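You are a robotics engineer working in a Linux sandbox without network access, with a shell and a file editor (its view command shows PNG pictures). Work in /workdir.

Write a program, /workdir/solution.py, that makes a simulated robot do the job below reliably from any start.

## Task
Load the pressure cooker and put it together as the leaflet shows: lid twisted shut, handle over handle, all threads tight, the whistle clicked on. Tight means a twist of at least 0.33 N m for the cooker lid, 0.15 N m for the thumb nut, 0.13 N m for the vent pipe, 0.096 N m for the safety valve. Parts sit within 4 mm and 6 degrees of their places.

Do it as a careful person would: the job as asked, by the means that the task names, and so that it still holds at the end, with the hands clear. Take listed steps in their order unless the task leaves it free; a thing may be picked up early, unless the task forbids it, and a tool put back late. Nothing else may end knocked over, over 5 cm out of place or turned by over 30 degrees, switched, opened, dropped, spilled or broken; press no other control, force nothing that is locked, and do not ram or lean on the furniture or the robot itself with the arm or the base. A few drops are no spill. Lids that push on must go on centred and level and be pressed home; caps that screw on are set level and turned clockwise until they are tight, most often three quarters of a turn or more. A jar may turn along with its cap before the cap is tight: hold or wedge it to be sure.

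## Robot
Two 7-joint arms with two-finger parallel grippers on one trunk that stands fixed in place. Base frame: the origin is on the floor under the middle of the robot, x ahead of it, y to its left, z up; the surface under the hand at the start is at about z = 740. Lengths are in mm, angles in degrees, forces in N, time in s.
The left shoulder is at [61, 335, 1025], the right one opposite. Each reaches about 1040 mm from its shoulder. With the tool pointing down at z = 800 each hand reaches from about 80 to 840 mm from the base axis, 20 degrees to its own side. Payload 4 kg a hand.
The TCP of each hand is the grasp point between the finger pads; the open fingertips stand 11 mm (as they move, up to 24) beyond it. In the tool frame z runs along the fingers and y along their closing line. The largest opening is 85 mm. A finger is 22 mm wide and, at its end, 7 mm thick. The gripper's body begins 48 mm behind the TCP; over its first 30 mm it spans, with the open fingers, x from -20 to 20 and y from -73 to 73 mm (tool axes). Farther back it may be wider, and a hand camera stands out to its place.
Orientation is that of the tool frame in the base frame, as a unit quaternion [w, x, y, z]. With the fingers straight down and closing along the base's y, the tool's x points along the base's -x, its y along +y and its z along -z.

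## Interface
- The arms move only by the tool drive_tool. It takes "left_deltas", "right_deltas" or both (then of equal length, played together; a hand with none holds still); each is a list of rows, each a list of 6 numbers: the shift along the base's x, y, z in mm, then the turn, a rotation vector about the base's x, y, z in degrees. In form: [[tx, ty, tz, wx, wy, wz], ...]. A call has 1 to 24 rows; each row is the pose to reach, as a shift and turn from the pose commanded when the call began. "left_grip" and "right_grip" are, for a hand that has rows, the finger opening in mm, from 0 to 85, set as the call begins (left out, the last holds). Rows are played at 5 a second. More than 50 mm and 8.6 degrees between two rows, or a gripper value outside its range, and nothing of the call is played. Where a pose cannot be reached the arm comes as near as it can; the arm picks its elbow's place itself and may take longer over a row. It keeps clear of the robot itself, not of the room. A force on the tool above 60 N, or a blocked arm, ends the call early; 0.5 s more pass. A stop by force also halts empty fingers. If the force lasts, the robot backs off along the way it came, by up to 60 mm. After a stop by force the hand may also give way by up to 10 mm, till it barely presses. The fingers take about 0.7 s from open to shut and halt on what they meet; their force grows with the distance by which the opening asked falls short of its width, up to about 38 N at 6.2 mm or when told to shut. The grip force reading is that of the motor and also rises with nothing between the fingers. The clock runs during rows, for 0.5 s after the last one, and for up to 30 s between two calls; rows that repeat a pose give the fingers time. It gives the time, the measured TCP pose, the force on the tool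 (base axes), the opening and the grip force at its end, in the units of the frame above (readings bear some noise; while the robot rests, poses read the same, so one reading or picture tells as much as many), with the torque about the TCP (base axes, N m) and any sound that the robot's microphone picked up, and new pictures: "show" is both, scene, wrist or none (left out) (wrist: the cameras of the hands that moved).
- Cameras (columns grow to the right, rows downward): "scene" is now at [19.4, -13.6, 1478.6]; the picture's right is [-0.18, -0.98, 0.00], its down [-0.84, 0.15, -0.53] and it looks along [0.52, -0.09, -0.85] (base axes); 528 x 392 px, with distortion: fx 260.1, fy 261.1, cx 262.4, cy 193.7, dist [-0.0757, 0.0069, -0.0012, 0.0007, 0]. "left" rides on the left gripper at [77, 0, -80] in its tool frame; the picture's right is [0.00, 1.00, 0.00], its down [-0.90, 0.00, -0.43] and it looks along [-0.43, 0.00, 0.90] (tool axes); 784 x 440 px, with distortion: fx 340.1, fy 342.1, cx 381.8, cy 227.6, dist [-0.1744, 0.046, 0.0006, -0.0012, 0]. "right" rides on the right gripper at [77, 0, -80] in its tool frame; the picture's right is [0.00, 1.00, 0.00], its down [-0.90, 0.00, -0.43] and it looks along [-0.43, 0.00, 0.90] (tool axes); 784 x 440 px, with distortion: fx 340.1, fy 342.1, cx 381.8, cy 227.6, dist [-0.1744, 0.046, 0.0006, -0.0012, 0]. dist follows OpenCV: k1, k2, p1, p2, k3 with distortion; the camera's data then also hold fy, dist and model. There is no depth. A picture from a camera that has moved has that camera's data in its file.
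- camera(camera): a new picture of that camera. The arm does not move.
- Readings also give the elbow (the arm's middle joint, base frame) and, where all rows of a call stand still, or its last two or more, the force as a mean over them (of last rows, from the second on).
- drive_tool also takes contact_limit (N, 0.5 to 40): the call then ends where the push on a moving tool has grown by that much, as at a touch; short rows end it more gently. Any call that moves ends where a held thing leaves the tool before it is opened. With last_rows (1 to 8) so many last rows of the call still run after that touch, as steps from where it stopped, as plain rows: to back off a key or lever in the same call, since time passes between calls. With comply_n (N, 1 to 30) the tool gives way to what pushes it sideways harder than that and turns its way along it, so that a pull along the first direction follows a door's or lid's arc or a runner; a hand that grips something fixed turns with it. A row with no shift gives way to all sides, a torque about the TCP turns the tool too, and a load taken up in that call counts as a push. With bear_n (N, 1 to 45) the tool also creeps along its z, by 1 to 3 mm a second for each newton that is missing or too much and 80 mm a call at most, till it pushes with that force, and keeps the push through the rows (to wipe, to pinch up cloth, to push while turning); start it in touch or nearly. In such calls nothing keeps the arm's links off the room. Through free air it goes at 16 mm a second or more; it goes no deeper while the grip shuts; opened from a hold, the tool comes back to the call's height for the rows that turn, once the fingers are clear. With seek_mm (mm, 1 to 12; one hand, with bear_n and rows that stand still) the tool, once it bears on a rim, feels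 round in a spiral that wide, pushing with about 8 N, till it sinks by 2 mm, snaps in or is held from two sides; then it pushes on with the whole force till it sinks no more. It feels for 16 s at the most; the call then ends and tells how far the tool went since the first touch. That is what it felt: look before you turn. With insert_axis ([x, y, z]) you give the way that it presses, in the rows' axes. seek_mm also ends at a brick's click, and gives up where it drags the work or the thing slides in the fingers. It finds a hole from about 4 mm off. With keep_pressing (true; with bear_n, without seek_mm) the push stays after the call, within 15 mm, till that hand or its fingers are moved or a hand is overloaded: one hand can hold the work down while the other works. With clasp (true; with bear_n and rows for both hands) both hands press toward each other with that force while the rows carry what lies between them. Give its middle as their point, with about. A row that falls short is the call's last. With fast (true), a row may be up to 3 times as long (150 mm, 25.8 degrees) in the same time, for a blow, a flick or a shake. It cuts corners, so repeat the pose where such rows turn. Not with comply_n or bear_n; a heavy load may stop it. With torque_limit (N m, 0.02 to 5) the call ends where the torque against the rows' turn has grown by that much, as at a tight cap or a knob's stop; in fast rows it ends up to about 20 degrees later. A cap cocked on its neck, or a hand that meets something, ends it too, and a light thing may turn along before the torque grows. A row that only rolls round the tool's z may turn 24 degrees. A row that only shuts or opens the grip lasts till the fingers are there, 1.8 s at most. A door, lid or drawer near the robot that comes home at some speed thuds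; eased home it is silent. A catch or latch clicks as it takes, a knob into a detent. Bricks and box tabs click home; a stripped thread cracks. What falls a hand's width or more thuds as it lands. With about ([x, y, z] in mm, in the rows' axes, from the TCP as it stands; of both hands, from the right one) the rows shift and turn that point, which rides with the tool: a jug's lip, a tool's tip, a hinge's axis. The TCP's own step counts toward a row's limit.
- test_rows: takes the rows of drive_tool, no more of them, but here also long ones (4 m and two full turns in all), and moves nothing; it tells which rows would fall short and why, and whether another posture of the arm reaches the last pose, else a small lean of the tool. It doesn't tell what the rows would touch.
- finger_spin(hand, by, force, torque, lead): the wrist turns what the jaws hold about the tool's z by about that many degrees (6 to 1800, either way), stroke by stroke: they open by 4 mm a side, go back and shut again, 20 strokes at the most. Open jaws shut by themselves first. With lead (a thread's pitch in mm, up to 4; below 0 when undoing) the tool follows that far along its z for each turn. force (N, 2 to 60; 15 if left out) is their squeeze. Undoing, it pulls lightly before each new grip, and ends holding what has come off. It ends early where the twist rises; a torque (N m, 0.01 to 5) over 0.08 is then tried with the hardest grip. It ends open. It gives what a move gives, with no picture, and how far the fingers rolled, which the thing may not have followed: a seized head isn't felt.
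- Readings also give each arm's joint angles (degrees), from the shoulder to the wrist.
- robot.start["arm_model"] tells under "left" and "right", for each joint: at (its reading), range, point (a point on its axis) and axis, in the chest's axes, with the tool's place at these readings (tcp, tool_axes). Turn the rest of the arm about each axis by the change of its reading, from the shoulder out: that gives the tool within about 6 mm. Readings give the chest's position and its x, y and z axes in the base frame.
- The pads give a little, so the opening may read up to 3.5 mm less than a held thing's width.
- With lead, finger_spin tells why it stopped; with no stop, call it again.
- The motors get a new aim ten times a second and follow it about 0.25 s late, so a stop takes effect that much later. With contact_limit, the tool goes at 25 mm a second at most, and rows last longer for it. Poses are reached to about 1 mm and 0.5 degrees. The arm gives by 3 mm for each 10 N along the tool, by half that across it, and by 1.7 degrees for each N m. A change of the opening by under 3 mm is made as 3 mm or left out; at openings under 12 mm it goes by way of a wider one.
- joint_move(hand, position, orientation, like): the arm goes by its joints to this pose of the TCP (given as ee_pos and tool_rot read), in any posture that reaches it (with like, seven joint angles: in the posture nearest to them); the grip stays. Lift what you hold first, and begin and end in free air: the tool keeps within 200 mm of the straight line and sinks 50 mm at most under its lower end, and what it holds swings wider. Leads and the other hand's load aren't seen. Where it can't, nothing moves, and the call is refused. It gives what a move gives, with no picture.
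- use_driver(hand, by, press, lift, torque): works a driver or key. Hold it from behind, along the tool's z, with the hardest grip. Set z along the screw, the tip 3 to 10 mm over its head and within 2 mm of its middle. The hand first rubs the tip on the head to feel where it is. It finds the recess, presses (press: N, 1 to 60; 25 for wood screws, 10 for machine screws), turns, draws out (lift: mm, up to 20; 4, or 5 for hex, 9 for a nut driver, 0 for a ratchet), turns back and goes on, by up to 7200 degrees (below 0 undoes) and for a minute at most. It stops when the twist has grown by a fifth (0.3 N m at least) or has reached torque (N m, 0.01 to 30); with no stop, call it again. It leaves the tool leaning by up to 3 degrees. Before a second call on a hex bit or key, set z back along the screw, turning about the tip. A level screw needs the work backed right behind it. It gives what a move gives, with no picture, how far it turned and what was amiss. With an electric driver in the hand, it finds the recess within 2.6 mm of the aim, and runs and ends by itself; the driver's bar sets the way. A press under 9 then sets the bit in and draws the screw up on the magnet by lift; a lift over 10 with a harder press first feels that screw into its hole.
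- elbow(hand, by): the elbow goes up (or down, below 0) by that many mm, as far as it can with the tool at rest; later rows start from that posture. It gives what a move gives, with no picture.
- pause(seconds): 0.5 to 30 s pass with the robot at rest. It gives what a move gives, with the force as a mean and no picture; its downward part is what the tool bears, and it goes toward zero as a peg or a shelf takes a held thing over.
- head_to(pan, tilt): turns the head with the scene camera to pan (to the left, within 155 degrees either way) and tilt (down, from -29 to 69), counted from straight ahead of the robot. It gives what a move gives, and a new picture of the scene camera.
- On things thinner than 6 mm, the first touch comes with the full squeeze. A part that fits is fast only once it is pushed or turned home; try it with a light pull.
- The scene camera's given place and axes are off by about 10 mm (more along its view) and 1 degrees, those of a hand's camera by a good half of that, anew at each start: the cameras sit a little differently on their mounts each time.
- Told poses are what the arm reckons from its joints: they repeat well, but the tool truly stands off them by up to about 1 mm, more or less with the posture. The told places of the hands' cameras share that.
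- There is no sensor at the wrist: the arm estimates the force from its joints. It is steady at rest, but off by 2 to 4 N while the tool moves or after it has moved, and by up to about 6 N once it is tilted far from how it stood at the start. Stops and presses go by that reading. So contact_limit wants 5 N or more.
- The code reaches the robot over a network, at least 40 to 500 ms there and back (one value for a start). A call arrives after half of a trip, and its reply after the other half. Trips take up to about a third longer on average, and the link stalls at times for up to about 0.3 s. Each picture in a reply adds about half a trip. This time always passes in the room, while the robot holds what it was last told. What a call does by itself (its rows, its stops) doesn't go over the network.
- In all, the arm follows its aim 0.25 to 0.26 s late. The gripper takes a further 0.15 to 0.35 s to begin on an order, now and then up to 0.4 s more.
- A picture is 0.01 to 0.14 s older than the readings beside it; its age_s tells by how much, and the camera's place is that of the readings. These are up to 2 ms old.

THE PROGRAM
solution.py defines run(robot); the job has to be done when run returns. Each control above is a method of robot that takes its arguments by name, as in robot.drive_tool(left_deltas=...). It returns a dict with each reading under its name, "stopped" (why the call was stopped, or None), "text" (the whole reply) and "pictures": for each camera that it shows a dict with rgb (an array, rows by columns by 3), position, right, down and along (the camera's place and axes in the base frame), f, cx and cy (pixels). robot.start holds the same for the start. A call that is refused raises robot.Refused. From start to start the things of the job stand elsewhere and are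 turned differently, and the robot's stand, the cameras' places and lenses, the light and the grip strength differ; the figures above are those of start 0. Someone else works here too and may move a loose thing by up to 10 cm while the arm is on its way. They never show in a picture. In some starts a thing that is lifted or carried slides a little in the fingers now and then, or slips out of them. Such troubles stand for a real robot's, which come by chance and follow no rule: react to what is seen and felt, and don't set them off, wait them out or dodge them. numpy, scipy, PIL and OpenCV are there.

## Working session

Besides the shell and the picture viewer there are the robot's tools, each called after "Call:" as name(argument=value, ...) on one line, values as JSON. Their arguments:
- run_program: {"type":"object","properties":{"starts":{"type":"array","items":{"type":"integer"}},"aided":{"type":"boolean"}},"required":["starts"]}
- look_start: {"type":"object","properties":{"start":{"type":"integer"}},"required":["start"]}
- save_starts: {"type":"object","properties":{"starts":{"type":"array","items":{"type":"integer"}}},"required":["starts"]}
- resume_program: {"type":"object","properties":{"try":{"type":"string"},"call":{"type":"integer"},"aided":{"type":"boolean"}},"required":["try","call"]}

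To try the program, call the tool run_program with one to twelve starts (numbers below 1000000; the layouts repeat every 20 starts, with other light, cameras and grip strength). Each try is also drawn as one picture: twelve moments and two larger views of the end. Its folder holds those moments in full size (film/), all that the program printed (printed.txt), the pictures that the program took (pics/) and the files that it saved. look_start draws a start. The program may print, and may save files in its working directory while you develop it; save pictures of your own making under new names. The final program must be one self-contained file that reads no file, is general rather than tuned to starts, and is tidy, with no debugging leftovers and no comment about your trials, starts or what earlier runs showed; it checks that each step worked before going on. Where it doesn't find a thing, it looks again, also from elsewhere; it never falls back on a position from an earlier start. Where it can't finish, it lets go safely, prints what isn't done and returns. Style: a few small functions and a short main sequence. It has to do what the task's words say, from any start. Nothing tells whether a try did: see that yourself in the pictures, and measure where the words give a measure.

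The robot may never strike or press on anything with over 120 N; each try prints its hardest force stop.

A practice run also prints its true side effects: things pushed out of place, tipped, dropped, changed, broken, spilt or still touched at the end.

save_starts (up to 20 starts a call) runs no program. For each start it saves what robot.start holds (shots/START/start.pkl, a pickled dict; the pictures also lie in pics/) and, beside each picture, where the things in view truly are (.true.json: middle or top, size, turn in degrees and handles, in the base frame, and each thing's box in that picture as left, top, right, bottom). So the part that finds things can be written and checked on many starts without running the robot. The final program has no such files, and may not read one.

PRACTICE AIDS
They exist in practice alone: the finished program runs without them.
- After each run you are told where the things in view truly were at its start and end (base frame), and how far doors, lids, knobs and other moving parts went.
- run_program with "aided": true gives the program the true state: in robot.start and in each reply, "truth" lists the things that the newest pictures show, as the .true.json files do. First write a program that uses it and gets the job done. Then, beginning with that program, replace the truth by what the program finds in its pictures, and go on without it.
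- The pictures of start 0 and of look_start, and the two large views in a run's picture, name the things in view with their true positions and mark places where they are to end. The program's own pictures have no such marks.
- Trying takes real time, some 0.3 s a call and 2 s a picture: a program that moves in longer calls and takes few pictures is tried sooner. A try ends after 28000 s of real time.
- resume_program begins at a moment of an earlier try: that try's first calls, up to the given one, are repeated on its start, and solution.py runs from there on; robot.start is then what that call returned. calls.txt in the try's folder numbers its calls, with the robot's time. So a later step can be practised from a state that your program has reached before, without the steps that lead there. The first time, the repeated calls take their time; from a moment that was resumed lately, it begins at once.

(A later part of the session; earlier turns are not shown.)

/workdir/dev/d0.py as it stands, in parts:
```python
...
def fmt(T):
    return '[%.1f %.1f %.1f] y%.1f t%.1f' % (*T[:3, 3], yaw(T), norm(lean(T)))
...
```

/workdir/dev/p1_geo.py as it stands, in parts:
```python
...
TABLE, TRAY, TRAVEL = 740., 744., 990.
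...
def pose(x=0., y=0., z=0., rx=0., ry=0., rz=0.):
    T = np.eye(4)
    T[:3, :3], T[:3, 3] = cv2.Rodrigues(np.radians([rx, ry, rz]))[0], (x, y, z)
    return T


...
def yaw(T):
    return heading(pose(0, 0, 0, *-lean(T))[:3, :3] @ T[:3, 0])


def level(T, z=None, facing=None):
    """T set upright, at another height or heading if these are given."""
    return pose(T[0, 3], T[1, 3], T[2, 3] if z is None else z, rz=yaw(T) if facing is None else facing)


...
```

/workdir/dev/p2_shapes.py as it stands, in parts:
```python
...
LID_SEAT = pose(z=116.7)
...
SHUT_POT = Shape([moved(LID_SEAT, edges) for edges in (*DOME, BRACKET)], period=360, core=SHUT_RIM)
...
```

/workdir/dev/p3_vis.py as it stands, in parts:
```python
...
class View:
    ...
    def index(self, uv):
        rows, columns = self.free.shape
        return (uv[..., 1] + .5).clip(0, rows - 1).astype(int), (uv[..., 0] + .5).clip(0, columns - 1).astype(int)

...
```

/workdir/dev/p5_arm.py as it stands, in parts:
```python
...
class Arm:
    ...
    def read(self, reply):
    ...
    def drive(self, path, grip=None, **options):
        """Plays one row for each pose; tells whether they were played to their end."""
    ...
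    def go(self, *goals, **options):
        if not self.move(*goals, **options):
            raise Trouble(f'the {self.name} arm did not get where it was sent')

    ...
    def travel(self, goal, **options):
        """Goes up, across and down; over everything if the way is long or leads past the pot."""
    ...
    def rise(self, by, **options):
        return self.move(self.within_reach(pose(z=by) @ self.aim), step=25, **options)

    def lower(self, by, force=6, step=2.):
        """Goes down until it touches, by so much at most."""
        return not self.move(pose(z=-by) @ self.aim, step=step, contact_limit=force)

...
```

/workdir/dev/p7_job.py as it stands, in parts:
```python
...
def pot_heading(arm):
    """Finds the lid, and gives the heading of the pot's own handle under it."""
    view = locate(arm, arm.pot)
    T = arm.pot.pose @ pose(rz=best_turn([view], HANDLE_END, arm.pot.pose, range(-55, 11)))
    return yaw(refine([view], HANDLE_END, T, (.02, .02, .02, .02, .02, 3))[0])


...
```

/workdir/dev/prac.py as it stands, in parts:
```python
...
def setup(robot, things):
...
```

```bash
cd /workdir/dev; cat d0.py d2.py b.sh mk.sh sub.py lg.sh sum.sh h.py mkprac.py; ls; ls ../runs | tail -30
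```

```text
import pickle
np.set_printoptions(precision=1, suppress=True, linewidth=200)
STD = ('clock', 'left_', 'right_', 'chest', 'head', 'left joints', 'right joints', 'taken', 'fingers rolled', 'strokes')
LOG = open('dev.txt', 'w')
def log(*a):
    print(*a, file=LOG, flush=True)
class Spy:
    def __init__(s, robot):
        s._r, s.start, s.Refused, s.n, s.truth, s.clock = robot, robot.start, robot.Refused, 0, [], 0
        s.log = open('log.txt', 'w')
    def __getattr__(s, name):
        def f(**kw):
            try: r = getattr(s._r, name)(**kw)
            except s.Refused as e:
                log('  REFUSED', name, e); raise
            s.n += 1; s.clock = r.get('clock', s.clock)
            if r.get('pictures'): s.truth = r.get('truth') or []
            s.log.write(f'#{s.n} {name} { {k: (np.round(v[-1], 1).tolist(), len(v)) if "deltas" in k else v for k, v in kw.items()} }\n{r["text"]}\n'); s.log.flush()
            extra = [l for l in r['text'].split('\n') if l and not l.startswith(STD) and not ('changed by as much' in l and 'hand on' not in l)]
            if extra and not ("contact" in extra[0] or "push" in extra[0] or name == "finger_spin"): log(f'  #{s.n} {name}:', ' | '.join(extra).replace('the commanded pose now lies on the row\'s line, as far along as the tool got', '').replace('the commanded pose is now the measured one', '')[:200])
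            return r
        return f
def tpose(t):
    n = t['name']; z = t['foot_top_z'][0]
    if t['tilt'] and n not in ('pressure cooker', 'cooker lid'): z = t['centre'][2] - t['size'][2] / 2 + .5
    return pose(*t['centre'][:2], z, rz=t['yaw'] + 90) @ pose({'pressure cooker': -53.5, 'cooker lid': -18, 'lid handle': -12}.get(n, 0))
def fmt(T):
    return '[%.1f %.1f %.1f] y%.1f t%.1f' % (*T[:3, 3], yaw(T), norm(lean(T)))
def versus(robot, name, T, period=0):
    ts = [t for t in robot.truth if t['name'] == name]
    if not ts: return fmt(T)
    t = min(ts, key=lambda t: norm((tpose(t) - T)[:3, 3])); P = tpose(t)
    return fmt(T) + ' err %s' % (T - P)[:3, 3] + (' %.1f' % wrap(yaw(T) - yaw(P), period) if period else '') + (' tt%d' % t['tilt'] if t['tilt'] else '')
_look = Arm.look
def look(self, place=None, **options):
    before = self.held
    view = _look(self, place, **options)
    view.n = self.robot.n
    lens = {k: v for k, v in view.lens.items() if k != 'rgb'}
    part = self.part and self.part.name
    pickle.dump(dict(lens=lens, png=cv2.imencode('.png', view.lens['rgb'])[1], hand=self.pose, width=self.width, mount=self.mount, arm=self.name,
                     part=part, before=before, held=self.held, truth=self.robot.truth), open('v%04d.pkl' % view.n, 'wb'))
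    if part: log(f'  #{view.n} held', fmt(self.held), '|', versus(self.robot, part, self.pose @ self.held, self.part.shape.period))
    return view
Arm.look = look

TN = {'pot': 'pressure cooker', 'trivet': 'ring trivet', 'cover': 'pan cover', 'lid': 'cooker lid', 'handle': 'lid handle', 'washer': 'fibre washer', 'whistle': 'whistle weight'}
_versus = versus
def versus(robot, name, T, period=0): return _versus(robot, TN.get(name, name), T, period)
G = {}
def wrapf(name, after):
    f = globals()[name]
    def g(*a, **k):
        try: r = f(*a, **k)
        except Trouble as e:
            log(f'  !{name} #{G["r"].n}:', e); raise
        after(r, *a, **k); return r
    globals()[name] = g
def vs(part):
    if part.pose is None: return None
    if part.shape in (SHUT_POT, HANDLED_POT): return versus(G['r'], 'lid', part.pose @ LID_SEAT, 360)
    return versus(G['r'], part.name, part.pose, part.shape.period)
def mets(views, part): return ' '.join('%.2f' % v.met(part.shape, part.pose) for v in views)
wrapf('measure', lambda r, arm, views, part: log('  measure', [v.n for v in views], vs(part), 'met', mets(views, part)))
wrapf('track', lambda r, views, base: log('  track', [v.n for v in views], vs(base), 'met', mets(views, base)))
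wrapf('locate', lambda r, arm, part: part is arm.pot and log('  locate', r.n, vs(part), 'met', mets([r], part)))
wrapf('inspect', lambda r, arm, part, seat, *a: log('  inspect', fmt(inv(seat) @ r), '|', versus(G['r'], part.name, arm.pot.pose @ r, part.shape.period)))
wrapf('get_bearings', lambda r, arm: log('cal', arm.name, arm.mount[:3, 3], rotvec(arm.mount[:3, :3]).round(2).tolist(), vs(arm.pot)))
wrapf('pick', lambda r, arm, part: log('  picked #%d' % G['r'].n, 'w', arm.width, 'held', fmt(arm.held), 'yaw %.0f j7 %.0f' % (yaw(arm.pose), arm.joints[6])))
_fit = fit
def fit(arm, part, *a):
    log(f'== {part.name} #{G["r"].n} t{G["r"].clock:.0f}'); _fit(arm, part, *a)
_spot = spot
def spot(arm, view, part, near, radius):
    T = _spot(arm, view, part, near, radius)
    if T is None or 20 < radius < 300: log('  spot', view.n, part.name, radius, None if T is None else versus(G['r'], part.name, T))
    return T
_lower = Arm.lower
def lower(self, *a, **k):
    r = _lower(self, *a, **k); log('  lower #%d' % G['r'].n, r, fmt(self.pose @ self.held), self.force); return r
Arm.lower = lower
_run = run
def run(robot):
    G['r'] = Spy(robot); _run(G['r']); log('clock', G['r'].clock)
def lie(part): return ('up', 'side', 'upended')[len(part.shape.tips)]
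def tilt_of(part):
    ts = [t for t in G['r'].truth if t['name'] == TN.get(part.name, part.name)]
    t = ts and min(ts, key=lambda t: norm(np.array(t['centre'][:2]) - part.pose[:2, 3]))
    return t and (t['tilt'], t['centre'])
wrapf('locate', lambda r, arm, part: part.looks and log('  lies', r.n, part.name, lie(part), fmt(part.pose), tilt_of(part)))
wrapf('quarter_turn', lambda r, arm, waist: log('  quarter', waist, arm.joints))
#!/bin/bash
cd /workdir/dev; ./mk.sh p1_geo.py p2_shapes.py p3_vis.py p4_cal.py p5_arm.py p6_find.py p7_job.py d0.py d2.py "$@"; cd /tmp; python3 -c "exec(open('/workdir/solution.py').read())"; python3 -m pyflakes /workdir/solution.py 2>/dev/null | grep -v redefinition | head
#!/bin/bash
cat "$@" > /workdir/solution.py
def sub(f,a,b,n=1):
    s=open(f).read(); assert s.count(a)>=1,(f,a); open(f,'w').write(s.replace(a,b) if n==0 else s.replace(a,b,n))
def between(f,a,b,new):
    s=open(f).read(); i=s.index(a); j=s.index(b,i) if b else len(s); open(f,'w').write(s[:i]+new+s[j:])
#!/bin/bash
# lg.sh run from to hand
python3 - "$@" <<'P'
import sys,re
run,a,b,h=sys.argv[1],int(sys.argv[2]),int(sys.argv[3]),sys.argv[4]
for blk in re.split(r'^(?=#\d+ )',open(f'/workdir/runs/{run}/log.txt').read(),flags=re.M)[1:]:
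    n=int(blk.split()[0][1:])
    if a<=n<=b:
        L=blk.split('\n'); g=lambda k:next((l.split(': ',1)[1] for l in L if l.startswith(f'{h}_{k}')),'')
        ex=[l[:110] for l in L[1:] if l and not l.startswith(('clock','left','right','chest','head','taken'))]
        print(L[0].replace(h+'_','').replace("'",'').replace('drive_tool ','')[:130],'|',g('ee_pos'),'F',g('contact_force'),'T',g('torque'),'w',g('gripper_width'),*ex)
P
#!/bin/bash
# sum.sh run : short digest of the dev logs
for d in /workdir/runs/$1_*; do echo "--- $(basename $d) $(tail -1 $d/dev.txt)"; python3 - $d/dev.txt <<'P'
import sys,re
out=[];cur=None
for l in open(sys.argv[1]):
    if l.startswith('=='): cur=[l.split('#')[0][3:].strip()[:6]]; out.append(cur)
    elif cur is None:
        if l.startswith(('cal','  !')): print('  ',l.strip().split('err')[-1][:60])
    elif 'inspect [' in l: cur.append('i'+l.split('inspect ')[1].split(' y')[0]+(' '+l.split()[-1] if ' tt' in l else ''))
    elif l.startswith('  slip'): cur.append('g'+l.split('gap ')[1].split()[0])
    elif l.startswith('  spin'): w=l.split(); cur.append('s'+w[4].split('.')[0]+('!' if 'torque' in l else ''))
    elif l.startswith('  !'): cur.append(l.strip())
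    elif l.startswith('shut'): w=l.split(); cur.append('shut %.1f>%.1f lid %.1f'%tuple(map(float,w[1:4])))
    elif l.startswith('  torque'): cur.append('T%.2f'%float(l.split()[1]))
    elif 'drive_tool' in l or 'REFUSED' in l: cur.append('{'+l.split(':',1)[1].strip()[:50]+'}')
    elif ' held ' in l and 'err' in l:
        e=[float(x) for x in re.search(r'err \[(.*?)\]',l).group(1).split()]
        if max(map(abs,e))>2.5: cur.append('HELD%s'%e)
print('  ',' | '.join(' '.join(c) for c in out))
P
done
import pickle,time,sys,os
for f in ('p1_geo','p2_shapes','p3_vis','p4_cal','p5_arm','p6_find'): exec(open(f'/workdir/dev/{f}.py').read())
np.set_printoptions(precision=1, suppress=True, linewidth=200)
SH={'pressure cooker':POT,'ring trivet':TRIVET,'dal pan':DAL,'rice pan':RICE,'pan cover':COVER,'gasket':GASKET,'cooker lid':LID,'lid handle':HANDLE,'thumb nut':NUT,'fibre washer':WASHER,'safety valve':VALVE,'vent pipe':VENT,'whistle weight':WHISTLE}
def tpose(t):
    n=t['name']; a=t['yaw']+90; z=t['foot_top_z'][0]
    if n=='lid handle': z=t['centre'][2]-6
    return pose(*t['centre'][:2],z,rz=a)@pose({'pressure cooker':-53.5,'cooker lid':-18,'lid handle':-12}.get(n,0))
def oldmount(h,s):
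    f=f'/workdir/dev/mount_{h}{s}.pkl'
    return pose(*pickle.load(open(f,'rb'))) if os.path.exists(f) else None
def load(f,mount):
    p,t=pickle.load(open('/workdir/runs/'+f+'.pkl','rb'))
    v=View(p,mount); P,R=p['tcp']; H=np.eye(4); H[:3,:3]=R@FLIP; H[:3,3]=P; v.hand=H; v.hide_fingers(H,p['width'])
    return v,t
def draw(v,items,sc=2,crop=None,mask=True):
    im=v.lens['rgb'][...,::-1].copy()
    if mask: im[(cv2.morphologyEx(v.free,cv2.MORPH_GRADIENT,np.ones((2,2),np.uint8))>0)]=(255,0,255)
    im=cv2.resize(im,None,fx=sc,fy=sc,interpolation=cv2.INTER_CUBIC)
    for sh,T in items:
        pts=v.trace(sh,T,2)[0]
        for p in (v.project(apply(T,pts))+.5)*sc-.5: cv2.circle(im,tuple(np.round(p*16).astype(int)),14,(0,255,0),-1,cv2.LINE_AA,4)
    if crop is not None:
        c=(v.project(crop[0])*sc).astype(np.float32); im=cv2.getRectSubPix(im,crop[1],tuple(c))
    return im
def sheet(ims,cols,name='a'):
    while len(ims)%cols: ims.append(ims[0]*0)
    cv2.imwrite(f'/workdir/pics/{name}.png',np.vstack([np.hstack(ims[i:i+cols]) for i in range(0,len(ims),cols)]))
import glob
def vload(run,n,mount=None):
    d=pickle.load(open(glob.glob(f'/workdir/runs/{run}/v{n:04d}.pkl')[0],'rb'))
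    lens=dict(d['lens'],rgb=cv2.imdecode(d['png'],1)); v=View(lens,d['mount'] if mount is None else mount); v.hide_fingers(d['hand'],d['width']); v.d=d; v.hand=d['hand']
    return v
def vnums(run): return sorted(int(f[-8:-4]) for f in glob.glob(f'/workdir/runs/{run}/v*.pkl'))
def vtruth(v,name): return [tpose(t) for t in v.d['truth'] if t['name']==name]
# mkprac.py body.py run [run ...] -> prac.py with the calibration of these runs; prints the call before the first nut
import sys,re
exec(open('/workdir/dev/h.py').read())
D={}
for run in sys.argv[2:]:
    run,_,call=run.partition(':')
    call=int(call or re.search(r'== thumb nut #(\d+)',open(f'/workdir/runs/{run}/dev.txt').read()).group(1)); M={};TR={}
    for n in vnums(run):
        d=pickle.load(open(f'/workdir/runs/{run}/v{n:04d}.pkl','rb')); M[d['arm']]=d['mount'].tolist()
        for t in d['truth']:
            if n<=call: TR[t['name']]=t
            if n<60 and t['name'] in('cooker lid','ring trivet') and t['centre'][2]<775: TR['0'+t['name']]=t
            if 'tray' in t['name']: TR[t['name']]=t
    clock=float(open(f'/workdir/runs/{run}/calls.txt').read().split('\n')[call-1].split()[1])
    D[clock]=(M,{k:{a:v[a] for a in('name','centre','yaw','tilt','foot_top_z','size')} for k,v in TR.items() if 'tray' in k or 'cooker' in k or k[0]=='0'}); print(run,call,clock)
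open('/workdir/dev/prac.py','w').write(f'''
PRAC={D!r}
def setup(robot, things):
    MOUNTS, TR = PRAC[min(PRAC, key=lambda c: abs(c - robot.start['clock']))]
    G['r'] = robot = Spy(robot)
    pot = Part('pot', HANDLED_POT, 30, 12, [], TABLE); pot.pose = level(tpose(TR['cooker lid']), TABLE)
    left, right = Arm(robot, 'left', pot, things), Arm(robot, 'right', pot, things)
    left.other, right.other = right, left
    for arm, tray, free in ((left, 'cooker lid tray', '0cooker lid'), (right, 'cooker pans tray', '0ring trivet')):
        arm.mount = np.array(MOUNTS[arm.name]); arm.tray = level(tpose(TR[tray]), TABLE)
        arm.free = level(tpose(TR[free]), TRAY, 110 * arm.side)
    return robot, pot, left, right
'''+open(sys.argv[1]).read())
arm0.py
b.sh
ba.py
ba2.py
bak026
bak029
base.py
c1.py
c2.py
d0.py
d1.py
d2.py
dbg.py
dev.txt
dims.py
e1.py
e2.py
e3.py
e4.py
e5.py
e6.py
e7.py
h.py
lay.py
lay2.py
lg.sh
m1.py
m2.py
m3.py
m4.py
m5.py
m6.py
m_left0.pkl
m_left12.pkl
m_left18.pkl
m_left19.pkl
m_left6.pkl
m_left7.pkl
m_right0.pkl
m_right12.pkl
m_right18.pkl
m_right19.pkl
m_right6.pkl
m_right7.pkl
mk.sh
mkprac.py
mont.py
mount_left0.pkl
mount_left18.pkl
mount_left19.pkl
mount_left6.pkl
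mount_left7.pkl
mount_right0.pkl
mount_right19.pkl
mount_right6.pkl
p1_geo.py
p2_old.py
p2_shapes.py
p3_old.py
p3_vis.py
p4_cal.py
p5_arm.py
p6_find.py
p7_job.py
prac.py
sub.py
sum.sh
t1.py
t2.py
t3.py
t4.py
t5.py
t6.py
u1.py
u2.py
u3.py
u4.py
u5.py
u6.py
u7.py
u8.py
v0.py
x1.py
x2.py
026_start51
027_start58
027_start62
027_start63
027_start67
028_start61
028_start64
028_start66
028_start68
028_start69
028_start70
028_start78
028_start83
029_start83
030_start83
031_start64
032_start69
033_start70
034_start65
034_start71
034_start72
034_start73
034_start74
034_start75
034_start76
034_start77
034_start79
034_start82
034_start84
034_start86
```

```bash
cd /workdir/dev; grep -n -A22 '== lid' ../runs/034_start84/dev.txt | cut -c1-220 | head -60; ./lg.sh 034_start84 176 205 left | cut -c1-260
```

```text
51:== lid #161 t314
52-  locate 164 [447.1 93.7 740.0] y-12.3 t0.0 err [0.5 1.5 0. ] -0.3 met 0.74
53-  measure [166, 168] [546.9 422.8 744.0] y-90.0 t0.0 err [ 0.9 -0.2  0. ] -0.0 met 0.93 0.93
54-  picked #172 w 28.8 held [0.0 -0.0 -52.2] y135.0 t0.0 yaw 134 j7 66
55-  #176 held [-0.1 -0.0 -54.4] y134.8 t1.5 | [447.0 94.2 880.4] y33.3 t1.9 err [-0.1  0.2  5.4] -0.7 tt2
56-  handle check [ 2.  -0.9  0. ] 0.9705882352941176
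57-  lower #180 True [446.2 93.6 860.4] y33.3 t0.6 [-0.9 -0.3 -3.4]
58-  locate 184 [446.6 93.2 856.8] y33.5 t0.0 err [ 0.5  0.2 -1.2] -0.5 met 0.94
59-  torque 0.3821814413783514
60-  locate 192 [446.5 93.2 856.7] y-17.5 t0.0 err [ 0.6  0.6 -0.3] 0.5 met 0.94
61-shut -11.995192773337548 -12.065826266641569 -17.532145001766693 [('pressure cooker', -102.0), ('cooker lid', -108.0), ('cooker pans tray', -91.0)]
62-  torque 0.537887272514711
63-  locate 200 [446.7 93.3 856.7] y-22.3 t0.0 err [ 0.4  0.5 -0.3] -0.3 met 0.94
64-shut -12.065826266641569 -12.157862263346399 -22.335447645847136 [('pressure cooker', -102.0), ('cooker lid', -112.0), ('cooker pans tray', -91.0)]
65-  torque 0.7082111520356329
66-  locate 208 [447.2 93.9 856.7] y-26.7 t0.0 err [ 0.3 -0.3 -0.3] 0.3 met 0.95
67-shut -12.157862263346399 -20.18446397120145 -26.66153329879919 [('pressure cooker', -103.0), ('cooker lid', -117.0), ('cooker pans tray', -91.0)]
68-  torque 0.9708621552959149
69-  locate 216 [451.3 95.8 856.7] y-31.1 t0.0 err [ 0.7  0.5 -0.3] -0.1 met 0.95
70-shut -20.18446397120145 -24.63307046910489 -31.126974678388507 [('pressure cooker', -107.0), ('cooker lid', -121.0), ('cooker pans tray', -91.0)]
71-clock 456.5
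#176 camera {camera: left} |  F  T  w 
#177 {deltas: ([-0.3, -1.5, -5.8, 1.5, -0.3, 0.2], 3)} | [447.1, 92.9, 928.8] F [0.1, 0.6, -3.7] T [-0.09, 0.07, 0.16] w 28.8
#178 {deltas: ([-0.3, -0.7, 0.1, -0.0, 0.0, 0.0], 1)} | [446.7, 91.8, 929.0] F [0.4, 1.1, -3.7] T [-0.18, 0.12, 0.11] w 28.8
#179 {deltas: ([0.1, 0.4, -0.1, -0.0, 0.0, 0.0], 1)} | [446.8, 91.9, 929.0] F [0.4, 1.1, -3.7] T [-0.19, 0.13, 0.12] w 28.8
#180 {contact_limit: 6, deltas: ([0.0, 0.0, -22.0, -0.0, 0.0, 0.0], 9)} | [446.4, 92.4, 914.8] F [-0.9, -0.3, -3.4] T [-0.09, 0.17, 0.07] w 28.8 stopped in row 8 (left hand): the force on the tool changed by as much as was asked; the commanded pose now li
#181 {deltas: ([0.0, 0.0, 0.0, -0.0, -0.0, -0.0], 1), grip: 44.0} | [446.9, 92.5, 914.1] F [0.6, 0.6, -0.9] T [-0.06, 0.14, 0.05] w 44.3
#182 {deltas: ([0.0, 0.0, 50.0, -0.0, -0.0, 0.0], 2)} | [446.5, 92.5, 964.4] F [0.1, 2.1, -0.1] T [-0.29, 0.02, -0.05] w 44.3
#183 {deltas: ([-0.4, 3.0, 87.9, -0.8, 1.3, -134.9], 19), grip: 85.0} | [446.6, 95.5, 1052.0] F [0.3, 0.5, -1.0] T [0.01, 0.06, 0.06] w 85.0
#184 camera {camera: left} |  F  T  w 
#185 {deltas: ([66.5, 41.4, -112.0, 0.0, 0.0, 89.8], 15), grip: 42.0} | [513.2, 137.3, 939.8] F [0.3, 2.4, -0.5] T [-0.36, 0.15, 0.13] w 42.5
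#186 {contact_limit: 8, deltas: ([0.0, 0.0, -40.0, -0.0, -0.0, 0.0], 8)} | [512.7, 137.0, 899.3] F [0.0, 0.3, 0.2] T [0.02, 0.08, 0.1] w 42.5
#187 {deltas: ([0.0, 0.0, 0.0, -0.0, -0.0, -0.0], 1), grip: 0.0} | [513.7, 137.3, 901.4] F [0.0, 1.3, 2.4] T [0.03, -0.12, -0.07] w 24.1
#188 {bear_n: 22, deltas: ([9.3, -68.0, -0.0, -0.0, 0.0, -51.5], 18)} | [523.6, 68.0, 900.5] F [-1.7, 3.1, 22.1] T [0.19, 0.42, 0.19] w 24.1
#189 {deltas: ([0.0, 0.0, 0.0, -0.0, -0.0, -0.0], 1), grip: 42.0} | [523.4, 68.0, 900.5] F [0.7, 1.8, -0.2] T [-0.12, 0.28, 0.05] w 42.5
#190 {deltas: ([0.0, 0.0, 60.0, 0.0, 0.0, 0.0], 3)} | [522.1, 68.8, 946.2] F [0.2, 2.0, -1.2] T [-0.21, 0.12, 0.05] w 42.5
#191 {deltas: ([-72.3, 24.0, 106.5, 0.6, -0.0, -89.5], 14), grip: 85.0} | [449.7, 92.9, 1053.1] F [0.5, 0.9, -0.2] T [0.01, 0.1, 0.04] w 85.3
#192 camera {camera: left} |  F  T  w 
#193 {deltas: ([72.0, -23.4, -112.0, 0.0, -0.0, 90.1], 15), grip: 42.0} | [522.1, 69.2, 940.8] F [0.3, 1.6, -0.4] T [-0.14, 0.13, 0.19] w 42.5
#194 {contact_limit: 8, deltas: ([0.0, 0.0, -40.0, -0.0, 0.0, -0.0], 8)} | [521.4, 68.9, 900.6] F [0.3, 2.1, -1.1] T [-0.26, 0.14, 0.14] w 42.5
#195 {deltas: ([0.0, 0.0, 0.0, -0.0, 0.0, -0.0], 1), grip: 0.0} | [521.8, 68.9, 901.8] F [1.2, 0.5, 0.9] T [-0.2, 0.09, 0.14] w 24.1
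#196 {bear_n: 22, deltas: ([-2.9, -7.7, -0.0, 0.0, 0.0, -6.0], 18)} | [519.5, 62.3, 901.5] F [-3.5, 4.0, 21.7] T [-0.1, 0.48, 0.35] w 24.1
#197 {deltas: ([0.0, 0.0, 0.0, -0.0, 0.0, -0.0], 1), grip: 42.0} | [519.4, 62.4, 901.5] F [0.1, 2.2, -0.4] T [-0.24, 0.22, 0.12] w 42.5
#198 {deltas: ([0.0, 0.0, 60.0, -0.0, 0.0, -0.0], 3)} | [518.8, 61.5, 948.3] F [0.4, 0.9, -0.6] T [-0.04, 0.12, -0.04] w 42.5
#199 {deltas: ([-71.8, 32.8, 104.4, -0.0, -0.2, -89.2], 14), grip: 85.0} | [447.3, 94.5, 1052.3] F [0.5, 0.9, -1.0] T [-0.04, 0.14, 0.07] w 85.0
#200 camera {camera: left} |  F  T  w 
#201 {deltas: ([72.8, -31.1, -112.0, 0.0, -0.0, 90.3], 15), grip: 42.0} | [519.7, 64.0, 940.8] F [-0.4, 1.6, 0.0] T [-0.15, 0.02, 0.13] w 41.8
#202 {contact_limit: 8, deltas: ([0.0, 0.0, -40.0, -0.0, 0.0, 0.0], 8)} | [520.1, 63.7, 900.2] F [-0.2, 1.2, 1.0] T [-0.07, -0.02, 0.12] w 41.8
#203 {deltas: ([0.0, 0.0, 0.0, -0.0, 0.0, 0.0], 1), grip: 0.0} | [520.0, 62.4, 901.7] F [0.1, -1.7, 1.4] T [-0.11, 0.07, 0.07] w 24.1
#204 {bear_n: 22, deltas: ([-3.5, -7.5, -0.0, 0.0, 0.0, -6.0], 18)} | [518.2, 57.4, 901.2] F [-3.2, 3.3, 21.9] T [0.02, 0.4, 0.59] w 24.1
#205 {deltas: ([0.0, 0.0, 0.0, -0.0, 0.0, 0.0], 1), grip: 42.0} | [518.2, 57.5, 901.2] F [-0.3, 0.7, -0.5] T [-0.08, 0.07, 0.05] w 42.5
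```

```bash
cd /workdir/runs; for d in 028_* 034_*; do echo "$d $(grep -E '^shut|torque' $d/dev.txt | grep -v spin | cut -c1-150 | sed -E 's/([0-9]\.[0-9]{2})[0-9]+/\1/g; s/pressure cooker/pot/; s/cooker lid/lid/' | tr '\n' ' ' | cut -c1-420)"; done; ls 034_start84; cat 034_start84/printed.txt | tail -30 | cut -c1-300
```

```text
028_start61   torque 1.05 shut -0.53 -6.13 -5.42 [('pot', -96.0), ('lid', -95.0), ('cooker pans tray', -91.0)] 
028_start64   torque 0.40 shut -11.99 -18.34 -17.64 [('pot', -108.0), ('lid', -108.0), ('cooker pans tray', -91.0)] 
028_start66   torque 0.97 shut -7.07 -13.45 -12.44 [('pot', -103.0), ('lid', -102.0), ('cooker pans tray', -91.0)] 
028_start68   torque 1.02 shut -14.87 -20.94 -19.93 [('pot', -111.0), ('lid', -110.0), ('cooker pans tray', -91.0)] 
028_start69   torque 0.99 shut -7.76 -12.62 -12.50 [('pot', -103.0), ('lid', -102.0), ('cooker pans tray', -89.0)] 
028_start70   torque 0.60 shut 3.32 -4.41 -3.44 [('pot', -94.0), ('lid', -93.0), ('cooker lid tray', -94.0)] 
028_start78   torque 1.01 shut 12.32 9.24 6.98 [('pot', -83.0), ('lid', -83.0), ('cooker pans tray', -91.0)] 
028_start83   torque 0.92 shut 0.40 -5.09 -4.70 [('pot', -95.0), ('lid', -95.0), ('cooker pans tray', -92.0)] 
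034_start65   torque 0.74 shut -0.59 -5.65 -5.33 [('pot', -96.0), ('lid', -95.0), ('cooker pans tray', -91.0)] 
034_start71   torque 0.43 shut 0.40 -6.00 -4.88 [('pot', -96.0), ('lid', -95.0), ('cooker pans tray', -87.0)] 
034_start72   torque 1.12 shut 17.86 12.76 13.01 [('pot', -77.0), ('lid', -77.0), ('cooker pans tray', -89.0)] 
034_start73   torque 0.78 shut -9.89 -16.15 -15.17 [('pot', -106.0), ('lid', -105.0), ('cooker pans tray', -86.0)] 
034_start74   torque 0.93 shut -11.41 -17.05 -16.63 [('pot', -107.0), ('lid', -107.0), ('cooker lid tray', -91.0)] 
034_start75   torque 1.05 shut 9.50 4.54 4.91 [('pot', -86.0), ('lid', -85.0), ('cooker pans tray', -85.0)] 
034_start76   torque 0.75 shut -14.06 -20.09 -19.11 [('pot', -110.0), ('lid', -109.0), ('cooker pans tray', -90.0)] 
034_start77   torque 0.74 shut -7.48 -13.40 -12.96 [('pot', -103.0), ('lid', -103.0), ('cooker pans tray', -91.0)] 
034_start79   torque 1.03 shut 14.09 8.20 8.72 [('pot', -82.0), ('lid', -81.0), ('cooker pans tray', -82.0)] 
034_start82   torque 1.07 shut 14.22 8.57 9.17 [('pot', -82.0), ('lid', -81.0), ('cooker pans tray', -94.0)] 
034_start84   torque 0.38 shut -11.99 -12.06 -17.53 [('pot', -102.0), ('lid', -108.0), ('cooker pans tray', -91.0)]   torque 0.53 shut -12.06 -12.15 -22.33 [('pot', -102.0), ('lid', -112.0), ('cooker pans tray', -91.0)]   torque 0.70 shut -12.15 -20.18 -26.66 [('pot', -103.0), ('lid', -117.0), ('cooker pans tray', -91.0)]   torque 0.97 shut -20.18 -24.63 -31.12 [('pot', -107.0), ('lid', -121.0), ('cooker pans tray', -91.0)] 
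034_start86   torque 0.72 shut -7.09 -13.78 -12.30 [('pot', -104.0), ('lid', -102.0), ('cooker pans tray', -91.0)] 
calls.txt
dev.txt
film
film.png
log.txt
pics
printed.txt
solution.py
v0005.pkl
v0007.pkl
v0009.pkl
v0011.pkl
v0013.pkl
v0015.pkl
v0017.pkl
v0019.pkl
v0023.pkl
v0025.pkl
v0027.pkl
v0029.pkl
v0031.pkl
v0033.pkl
v0035.pkl
v0037.pkl
v0039.pkl
v0041.pkl
v0049.pkl
v0051.pkl
v0062.pkl
v0064.pkl
v0066.pkl
v0074.pkl
v0076.pkl
v0090.pkl
v0092.pkl
v0094.pkl
v0102.pkl
v0104.pkl
v0115.pkl
v0118.pkl
v0120.pkl
v0128.pkl
v0130.pkl
v0138.pkl
v0141.pkl
v0143.pkl
v0151.pkl
v0153.pkl
v0161.pkl
v0164.pkl
v0166.pkl
v0168.pkl
v0176.pkl
v0184.pkl
v0192.pkl
v0200.pkl
v0208.pkl
v0216.pkl
Stopped, as the lid is not shut tight. Not done: washer, washer, thumb nut, thumb nut, safety valve, handle, whistle, vent pipe
```

```bash
cd /workdir/dev; mkdir -p bak034; cp p*.py bak034/; cat > x3.py <<'E'
def run(robot):
    robot, pot, left, right = setup(robot, [])
    pot.shape = SHUT_POT
    arm = left
    base = pot_heading(arm)
    grip = LID_SEAT @ pose(79, 0, 44, rz=180)
    print('rel', yaw(pot.pose) - base)
    arm.travel(pose(z=40) @ pot.pose @ grip, grip=42)
    arm.go(pot.pose @ grip, step=5, contact_limit=8)
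    arm.grip(0)
    arm.drive([pot.pose @ grip] * 8, bear_n=22)
    print(fmt(arm.pose), arm.force, arm.heard)
    for a in range(0, 52, 4):
        now = level(arm.pose @ inv(grip), TABLE)
        g = pose(z=(arm.pose - now @ grip)[2, 3]) @ grip
        arm.drive([pot.pose @ pose(rz=-b) @ g for b in (a + 1, a + 2, a + 3, a + 4, a + 4)], bear_n=22)
        print(a + 4, '%.1f' % (yaw(arm.pose @ inv(grip)) - base), fmt(arm.pose), arm.force, 'T %.2f' % (arm.torque[2] + np.cross((arm.pose - pot.pose)[:3, 3], arm.force)[2] / 1000), arm.heard)
    pot.pose = level(arm.pose @ inv(grip), TABLE)
    arm.grip(42)
    arm.rise(60)
    after = pot_heading(arm)
    print(base, after, yaw(pot.pose))
E
python3 mkprac.py x3.py 034_start84:184; ./b.sh prac.py; for r in 034_start82 028_start64 034_start71; do grep -A9 '== lid' ../runs/$r/dev.txt | cut -c1-200; done
```

```text
034_start84 184 362.2
== lid #162 t265
  locate 166 [431.4 4.4 740.0] y14.3 t0.0 err [-0.7 -0.6 -0. ] 0.3 met 0.89
  measure [168, 170] [507.9 396.6 744.0] y-84.9 t0.0 err [ 0.5  0.6 -0. ] 0.1 met 0.95 0.95
  picked #175 w 28.9 held [0.0 -0.0 -51.9] y135.0 t0.0 yaw 140 j7 53
  #179 held [-0.2 -0.3 -51.7] y134.8 t0.1 | [430.9 4.8 882.6] y60.1 t0.2 err [-0.1  0.3  0.6] 0.1
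  handle check [ 2.3 -0.1  0. ] 0.9705882352941176
  lower #183 True [431.2 4.3 858.0] y60.1 t0.3 [-0.5 -0.3 -2.6]
  locate 187 [431.5 4.7 856.7] y60.0 t0.0 err [ 0.5  0.3 -1.3] 0.0 met 0.91
  torque 1.0739996944221246
  locate 195 [435.7 7.4 856.7] y9.2 t0.0 err [ 0.5  0.2 -0.3] 0.2 met 0.92
== lid #164 t290
  locate 166 [446.2 91.1 740.0] y-11.6 t0.0 err [-0.5 -2.1  0. ] 0.4 met 0.77
  measure [168, 170] [546.1 421.8 744.0] y-90.0 t0.0 err [ 0.1 -1.2 -0. ] 0.0 met 0.90 0.90
  picked #175 w 28.8 held [-0.0 -0.0 -52.6] y135.0 t0.0 yaw 135 j7 58
  #179 held [-0.4 -0.3 -52.5] y135.1 t0.2 | [445.5 92.2 882.6] y34.0 t0.4 err [-0.6 -0.7  0.6] 0.0
  handle check [ 1.4 -0.7  0. ] 0.9411764705882353
  lower #183 True [445.7 91.6 857.8] y34.0 t0.1 [ 1.1  1.  -2.4]
  locate 187 [446.0 91.5 856.7] y33.6 t0.0 err [-0.1 -0.4 -1.3] -0.4 met 0.89
  torque 0.40806825463286317
  locate 195 [451.6 94.2 856.7] y-17.6 t0.0 err [-0.3 -1.3 -0.3] 0.4 met 0.93
== lid #177 t295
  locate 180 [476.0 -47.1 740.0] y0.0 t0.0 err [-1.5  0.8  0. ] -1.0 met 0.70
  measure [182, 184] [602.0 300.9 744.0] y-88.4 t0.0 err [-0.3 -1.1 -0. ] -0.4 met 0.95 0.94
  picked #189 w 28.8 held [-0.0 -0.0 -51.9] y135.0 t0.0 yaw 137 j7 47
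  #193 held [1.9 -0.2 -56.4] y134.3 t3.4 | [474.8 -49.2 878.3] y45.4 t3.4 err [-0.7 -2.3  9.3] -0.6 tt3
  handle check [1.3 0.2 0. ] 0.9411764705882353
  lower #197 True [475.8 -47.5 857.1] y46.3 t0.4 [-0.4 -0.6 -2.1]
  locate 201 [476.1 -47.9 856.7] y46.4 t0.0 err [-0.6 -0.8 -1.3] -0.6 met 0.93
  torque 0.43961345385474826
  locate 209 [480.2 -45.2 856.7] y-4.9 t0.0 err [-0.8 -0.8 -0.3] 0.1 met 0.93
```

Call:
resume_program(try="034_start84", call=184, aided=true)

```text
start 84: the program ran to its end; ended at 409 s after 23 calls; force stops 0; side effects: none; picture: runs/035_start84/film.png
truly, at the start (base frame, mm): pressure cooker middle [499.0, 81.0, 805.0], turned -102.0 degrees; ring trivet middle [386.0, -177.0, 752.0], turned -91.0 degrees; dal pan middle [546.0, -207.0, 765.0], turned -91.0 degrees; rice pan middle [390.0, -336.0, 765.0], turned -91.0 degrees; pan cover middle [393.0, 290.0, 757.0], turned -90.0 degrees; gasket middle [546.0, -207.0, 755.0], turned -91.0 degrees; lid handle middle [546.0, 252.0, 758.0], turned -90.0 degrees; fibre washer middle [361.0, 493.0, 753.0], turned -90.0 degrees; fibre washer middle [361.0, 441.0, 753.0], turned -90.0 degrees; cooker lid middle [546.0, 405.0, 770.0], turned 180.0 degrees; thumb nut middle [414.0, 490.0, 750.0], turned -90.0 degrees; thumb nut middle [414.0, 438.0, 750.0], turned -90.0 degrees; vent pipe middle [594.0, -366.0, 760.0], turned -91.0 degrees; safety valve middle [341.0, 379.0, 752.0], turned 144.0 degrees; whistle weight middle [519.0, -364.0, 761.0], turned -91.0 degrees; cooker pans tray middle [481.0, -259.0, 746.0], turned -91.0 degrees
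truly, at the end (base frame, mm): pressure cooker middle [499.0, 81.0, 805.0], turned -102.0 degrees; lid handle middle [546.0, 252.0, 758.0], turned -90.0 degrees; fibre washer middle [361.0, 493.0, 753.0], turned -90.0 degrees; fibre washer middle [361.0, 441.0, 753.0], turned -90.0 degrees; cooker lid middle [463.0, 87.0, 884.0], turned -108.0 degrees; thumb nut middle [414.0, 490.0, 750.0], turned -90.0 degrees; thumb nut middle [414.0, 438.0, 750.0], turned -90.0 degrees; vent pipe middle [594.0, -366.0, 760.0], turned -91.0 degrees; safety valve middle [341.0, 379.0, 752.0], turned 144.0 degrees; whistle weight middle [519.0, -364.0, 761.0], turned -91.0 degrees; cooker pans tray middle [481.0, -259.0, 746.0], turned -91.0 degrees; cooker lid tray middle [486.0, 372.0, 746.0], turned -90.0 degrees
rel 45.6237222128695
[513.2 136.5 901.6] y-146.6 t0.3 [-2.3  2.  22.8] 
4 41.9 [515.9 133.2 901.7] y-150.1 t0.3 [-3.3  4.  22.1] T 0.51 
8 38.1 [518.5 128.4 901.9] y-153.9 t0.3 [-4.   5.1 21.6] T 0.65 
12 33.7 [521.1 122.7 901.7] y-158.3 t0.5 [-1.3  4.6 21.8] T 0.48 
16 29.6 [522.7 116.9 901.8] y-162.4 t0.4 [-1.9  3.1 21.9] T 0.20 
20 25.6 [524.2 111.5 901.5] y-166.4 t0.4 [-2.2  4.  22.8] T 0.22 
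24 21.5 [525.6 105.8 901.6] y-170.5 t0.5 [-2.1  5.1 21.8] T 0.40 
28 17.5 [526.3 100.4 901.4] y-174.5 t0.5 [-2.2  3.3 21.9] T 0.21 
32 13.8 [526.6 95.1 901.4] y-178.2 t0.5 [-1.9  2.7 21.4] T 0.22 
36 9.6 [526.4 89.2 901.4] y177.6 t0.3 [-2.6  3.8 21.4] T 0.24 
40 5.8 [526.0 83.7 901.3] y173.8 t0.3 [-2.2  3.1 22.9] T 0.36 
44 2.0 [525.4 78.5 901.4] y170.0 t0.5 [-2.8  4.  22.9] T 0.45 
48 -2.2 [524.0 72.9 901.1] y165.7 t0.4 [-1.   3.5 23.3] T 0.40 
52 -5.9 [522.8 67.7 901.2] y162.1 t0.5 [-0.6  3.9 21. ] T 0.48 
-12.014784154197777 -12.183510389718204 -17.84910940304952
```

```bash
cd /workdir/dev; python3 mkprac.py x3.py 034_start84:184 028_start64:187 034_start82:187; ./b.sh prac.py
```

```text
034_start84 184 362.2
028_start64 187 330.0
034_start82 187 307.0
```

Call:
resume_program(try="028_start64", call=187)

```text
start 64: the program ran to its end; ended at 373 s after 23 calls; force stops 0; side effects: none; picture: runs/036_start64/film.png
truly, at the start (base frame, mm): pressure cooker middle [499.0, 81.0, 805.0], turned -102.0 degrees; ring trivet middle [386.0, -177.0, 752.0], turned -91.0 degrees; dal pan middle [546.0, -207.0, 765.0], turned -91.0 degrees; rice pan middle [390.0, -335.0, 765.0], turned -91.0 degrees; pan cover middle [393.0, 291.0, 757.0], turned -90.0 degrees; gasket middle [546.0, -207.0, 755.0], turned -91.0 degrees; lid handle middle [546.0, 253.0, 758.0], turned -90.0 degrees; fibre washer middle [361.0, 494.0, 753.0], turned -90.0 degrees; fibre washer middle [361.0, 442.0, 753.0], turned -90.0 degrees; cooker lid middle [546.0, 405.0, 770.0], turned -180.0 degrees; thumb nut middle [414.0, 491.0, 750.0], turned -90.0 degrees; thumb nut middle [414.0, 439.0, 750.0], turned -90.0 degrees; vent pipe middle [595.0, -365.0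, 760.0], turned -91.0 degrees; safety valve middle [341.0, 380.0, 752.0], turned 144.0 degrees; whistle weight middle [520.0, -364.0, 761.0], turned -91.0 degrees; cooker pans tray middle [481.0, -259.0, 746.0], turned -91.0 degrees
truly, at the end (base frame, mm): pressure cooker middle [503.0, 77.0, 805.0], turned -108.0 degrees; lid handle middle [546.0, 253.0, 758.0], turned -90.0 degrees; fibre washer middle [361.0, 494.0, 753.0], turned -90.0 degrees; fibre washer middle [361.0, 442.0, 753.0], turned -90.0 degrees; cooker lid middle [468.0, 89.0, 883.0], turned -107.0 degrees; thumb nut middle [414.0, 491.0, 750.0], turned -90.0 degrees; thumb nut middle [414.0, 439.0, 750.0], turned -90.0 degrees; vent pipe middle [595.0, -365.0, 760.0], turned -91.0 degrees; safety valve middle [341.0, 380.0, 752.0], turned 144.0 degrees; whistle weight middle [520.0, -364.0, 761.0], turned -91.0 degrees; cooker pans tray middle [481.0, -259.0, 746.0], turned -91.0 degrees; cooker lid tray middle [486.0, 373.0, 746.0], turned -90.0 degrees
rel 45.61347638255853
[512.1 135.0 902.3] y-146.9 t0.3 [-3.   0.3 23.1] 
4 41.6 [514.9 130.7 902.0] y-150.5 t0.3 [-2.9  1.2 22.1] T -0.03 
8 37.3 [517.6 125.4 901.9] y-154.7 t0.3 [-3.8  0.2 22.3] T -0.22 
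12 33.3 [519.7 120.2 901.8] y-158.7 t0.3 [-1.8  1.2 20.8] T -0.40 
16 29.3 [521.7 115.0 901.9] y-162.8 t0.3 [-1.   0.6 22.3] T -0.14 
20 25.4 [522.8 109.9 901.7] y-166.6 t0.3 [-1.   0.4 23.1] T -0.06 
24 21.5 [524.4 104.5 902.0] y-170.5 t0.3 [-1.8  2.5 22.3] T -0.00 
28 17.6 [524.7 99.1 901.7] y-174.4 t0.3 [-2.3  2.9 21.9] T 0.30 
32 13.7 [525.1 93.9 901.6] y-178.3 t0.3 [-3.   4.  21.8] T 0.21 
36 9.8 [525.3 88.5 901.5] y177.8 t0.3 [-3.   2.9 22.5] T 0.19 
40 5.9 [524.7 83.0 901.5] y173.9 t0.3 [-3.3  3.3 21.2] T 0.35 
44 1.9 [524.1 77.8 901.4] y169.9 t0.3 [-1.1  3.8 20.9] T 0.32 
48 -1.3 [525.0 74.7 901.5] y166.7 t0.1 [-0.2  7.6 22.5] T 0.80 
52 -5.2 [526.3 70.6 901.6] y162.8 t0.3 [ 3.3  6.8 22. ] T 1.07 
-12.005746788582238 -17.840591309904237 -17.079334208922823
```

```bash
cd /workdir/dev; cat > x3.py <<'E'
def twist(arm, base, angles):
    pot = arm.pot
    grip = LID_SEAT @ pose(79, 0, 44, rz=180)
    arm.travel(pose(z=40) @ pot.pose @ grip, grip=42)
    arm.go(pot.pose @ grip, step=5, contact_limit=8)
    arm.grip(0)
    last = yaw(pot.pose) - base
    for a in angles:
        now = level(arm.pose @ inv(grip), TABLE)
        g = pose(z=(arm.pose - now @ grip)[2, 3]) @ grip
        arm.drive([level(pot.pose, facing=base + b) @ g for b in (*np.linspace(last, a, 5), a)], bear_n=22)
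        last = a
        print(a, '%.1f' % (yaw(arm.pose @ inv(grip)) - base), 'z %.1f' % arm.pose[2, 3], 'T %.2f' % (arm.torque[2] + np.cross((arm.pose - pot.pose)[:3, 3], arm.force)[2] / 1000), arm.heard)
    pot.pose = level(arm.pose @ inv(grip), TABLE)
    arm.grip(42)
    arm.rise(60)
    after = pot_heading(arm)
    print('pot', base, after, 'lid', yaw(pot.pose))
    return after
def run(robot):
    robot, pot, left, right = setup(robot, [])
    pot.shape = SHUT_POT
    arm = left
    base = pot_heading(arm)
    print('rel', yaw(pot.pose) - base)
    base = twist(arm, base, [4, 14, 24, 30, 36, 41, 46])
    base = twist(arm, base, [42, 38, 34, 30, 26, 16, 6, 2, -2, -6])
E
python3 mkprac.py x3.py 034_start84:192 028_start64:195; ./b.sh prac.py
```

```text
034_start84 192 383.8
028_start64 195 349.3
```

Call:
resume_program(try="034_start84", call=192)

```text
start 84: the program ran to its end; ended at 456 s after 33 calls; force stops 0; side effects: none; picture: runs/037_start84/film.png
truly, at the start (base frame, mm): pressure cooker middle [499.0, 81.0, 805.0], turned -102.0 degrees; ring trivet middle [386.0, -177.0, 752.0], turned -91.0 degrees; dal pan middle [546.0, -207.0, 765.0], turned -91.0 degrees; rice pan middle [390.0, -336.0, 765.0], turned -91.0 degrees; pan cover middle [393.0, 290.0, 757.0], turned -90.0 degrees; gasket middle [546.0, -207.0, 755.0], turned -91.0 degrees; lid handle middle [546.0, 252.0, 758.0], turned -90.0 degrees; fibre washer middle [361.0, 493.0, 753.0], turned -90.0 degrees; fibre washer middle [361.0, 441.0, 753.0], turned -90.0 degrees; cooker lid middle [546.0, 405.0, 770.0], turned 180.0 degrees; thumb nut middle [414.0, 490.0, 750.0], turned -90.0 degrees; thumb nut middle [414.0, 438.0, 750.0], turned -90.0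 degrees; vent pipe middle [594.0, -366.0, 760.0], turned -91.0 degrees; safety valve middle [341.0, 379.0, 752.0], turned 144.0 degrees; whistle weight middle [519.0, -364.0, 761.0], turned -91.0 degrees; cooker pans tray middle [481.0, -259.0, 746.0], turned -91.0 degrees
truly, at the end (base frame, mm): pressure cooker middle [499.0, 81.0, 805.0], turned -102.0 degrees; lid handle middle [546.0, 252.0, 758.0], turned -90.0 degrees; fibre washer middle [361.0, 493.0, 753.0], turned -90.0 degrees; fibre washer middle [361.0, 441.0, 753.0], turned -90.0 degrees; cooker lid middle [464.0, 87.0, 884.0], turned -107.0 degrees; thumb nut middle [414.0, 490.0, 750.0], turned -90.0 degrees; thumb nut middle [414.0, 438.0, 750.0], turned -90.0 degrees; vent pipe middle [594.0, -366.0, 760.0], turned -91.0 degrees; safety valve middle [341.0, 379.0, 752.0], turned 144.0 degrees; whistle weight middle [519.0, -364.0, 761.0], turned -91.0 degrees; cooker pans tray middle [481.0, -259.0, 746.0], turned -91.0 degrees; cooker lid tray middle [486.0, 372.0, 746.0], turned -90.0 degrees
rel -5.548491771675922
4 3.1 z 901.5 T -0.14 
14 13.7 z 901.5 T -0.02 
24 23.7 z 901.9 T 0.03 
30 29.4 z 902.1 T 0.02 
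36 35.0 z 901.8 T -0.16 
41 40.0 z 901.9 T -0.11 
46 45.1 z 901.8 T -0.08 
pot -12.05906674069715 -11.57245494594697 lid 33.072352285933654
42 42.2 z 901.5 T 0.53 
38 38.4 z 901.7 T 0.63 
34 34.5 z 901.6 T 0.50 
30 30.7 z 901.6 T 0.48 
26 26.0 z 901.6 T 0.31 
16 16.2 z 901.5 T 0.27 
6 6.3 z 901.3 T 0.45 
2 2.4 z 901.2 T 0.47 
-2 -1.3 z 900.9 T 0.37 
-6 -5.6 z 901.1 T 0.47 
pot -11.57245494594697 -11.86109419328113 lid -17.004123429694566
```

```bash
cd /workdir/dev; python3 - <<'E'
s=open('x3.py').read()
i=s.index("    base = twist(arm, base, [4")
open('x3.py','w').write(s[:i]+'''    reseat(arm, 12)
    base = pot_heading(arm)
    print('rel', yaw(pot.pose) - base)
    base = twist(arm, base, [42, 38, 34, 30, 26, 16, 6, 2, -2, -6])
def reseat(arm, up):
    pot = arm.pot
    grip = pot.pose @ LID_SEAT @ pose(z=53, rz=225)
    arm.travel(pose(z=30) @ grip, grip=44)
    arm.go(grip, step=4, contact_limit=8)
    print('w', arm.grip(0), fmt(arm.pose), arm.force)
    arm.rise(up)
    print(fmt(arm.pose), arm.force)
    arm.lower(up + 5)
    print(fmt(arm.pose), arm.force, arm.heard)
    arm.grip(44)
    arm.rise(50)
''')
E
python3 mkprac.py x3.py 034_start84:184 028_start64:187; ./b.sh prac.py
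```

```text
034_start84 184 362.2
028_start64 187 330.0
```

Call:
resume_program(try="034_start84", call=184)

```text
start 84: the program crashed; ended at 378 s after 7 calls; force stops 0; side effects: pc lid is still touched; picture: runs/038_start84/film.png
truly, at the start (base frame, mm): pressure cooker middle [499.0, 81.0, 805.0], turned -102.0 degrees; ring trivet middle [386.0, -177.0, 752.0], turned -91.0 degrees; dal pan middle [546.0, -207.0, 765.0], turned -91.0 degrees; rice pan middle [390.0, -336.0, 765.0], turned -91.0 degrees; pan cover middle [393.0, 290.0, 757.0], turned -90.0 degrees; gasket middle [546.0, -207.0, 755.0], turned -91.0 degrees; lid handle middle [546.0, 252.0, 758.0], turned -90.0 degrees; fibre washer middle [361.0, 493.0, 753.0], turned -90.0 degrees; fibre washer middle [361.0, 441.0, 753.0], turned -90.0 degrees; cooker lid middle [546.0, 405.0, 770.0], turned 180.0 degrees; thumb nut middle [414.0, 490.0, 750.0], turned -90.0 degrees; thumb nut middle [414.0, 438.0, 750.0], turned -90.0 degrees; vent pipe middle [594.0, -366.0, 760.0], turned -91.0 degrees; safety valve middle [341.0, 379.0, 752.0], turned 144.0 degrees; whistle weight middle [519.0, -364.0, 761.0], turned -91.0 degrees; cooker pans tray middle [481.0, -259.0, 746.0], turned -91.0 degrees
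truly, at the end (base frame, mm): pressure cooker middle [498.0, 82.0, 805.0], turned -102.0 degrees; lid handle middle [546.0, 252.0, 758.0], turned -90.0 degrees; fibre washer middle [361.0, 493.0, 753.0], turned -90.0 degrees; fibre washer middle [361.0, 441.0, 753.0], turned -90.0 degrees; cooker lid middle [461.0, 103.0, 884.0], turned -56.0 degrees; thumb nut middle [414.0, 490.0, 750.0], turned -90.0 degrees; thumb nut middle [414.0, 438.0, 750.0], turned -90.0 degrees; vent pipe middle [594.0, -366.0, 760.0], turned -91.0 degrees; safety valve middle [341.0, 379.0, 752.0], turned 144.0 degrees; whistle weight middle [519.0, -364.0, 761.0], turned -91.0 degrees; cooker lid tray middle [486.0, 372.0, 746.0], turned -90.0 degrees; cooker pans tray middle [481.0, -259.0, 746.0], turned -91.0 degrees; cooker leaflet middle [878.0, 16.0, 873.0], turned -90.0 degrees
rel 45.725046234430195
w 28.8 [446.4 93.2 909.5] y-101.1 t0.1 [ 0.7  1.7 -0.2]
[445.9 93.9 922.1] y-101.2 t0.2 [ 0.3  1.6 -4.8]
Traceback (most recent call last):
  File "solution.py", line 1267, in run
    reseat(arm, 12)
    ~~~~~~^^^^^^^^^
  File "solution.py", line 1279, in reseat
    arm.lower(up + 5)
    ~~~~~~~~~^^^^^^^^
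  File "solution.py", line 1218, in lower
    r = _lower(self, *a, **k); log('  lower #%d' % G['r'].n, r, fmt(self.pose @ self.held), self.force); return r
                                                                    ~~~~~~~~~~^~~~~~~~~~~
ValueError: matmul: Input operand 1 does not have enough dimensions (has 0, gufunc core with signature (n?,k),(k,m?)->(n?,m?) requires 1)
```

```bash
cd /workdir/dev; sed -i 's/fmt(self.pose @ self.held), self.force); return r/fmt(self.pose if self.held is None else self.pose @ self.held), self.force); return r/' d2.py; ./b.sh prac.py
```

```text
(no output)
```

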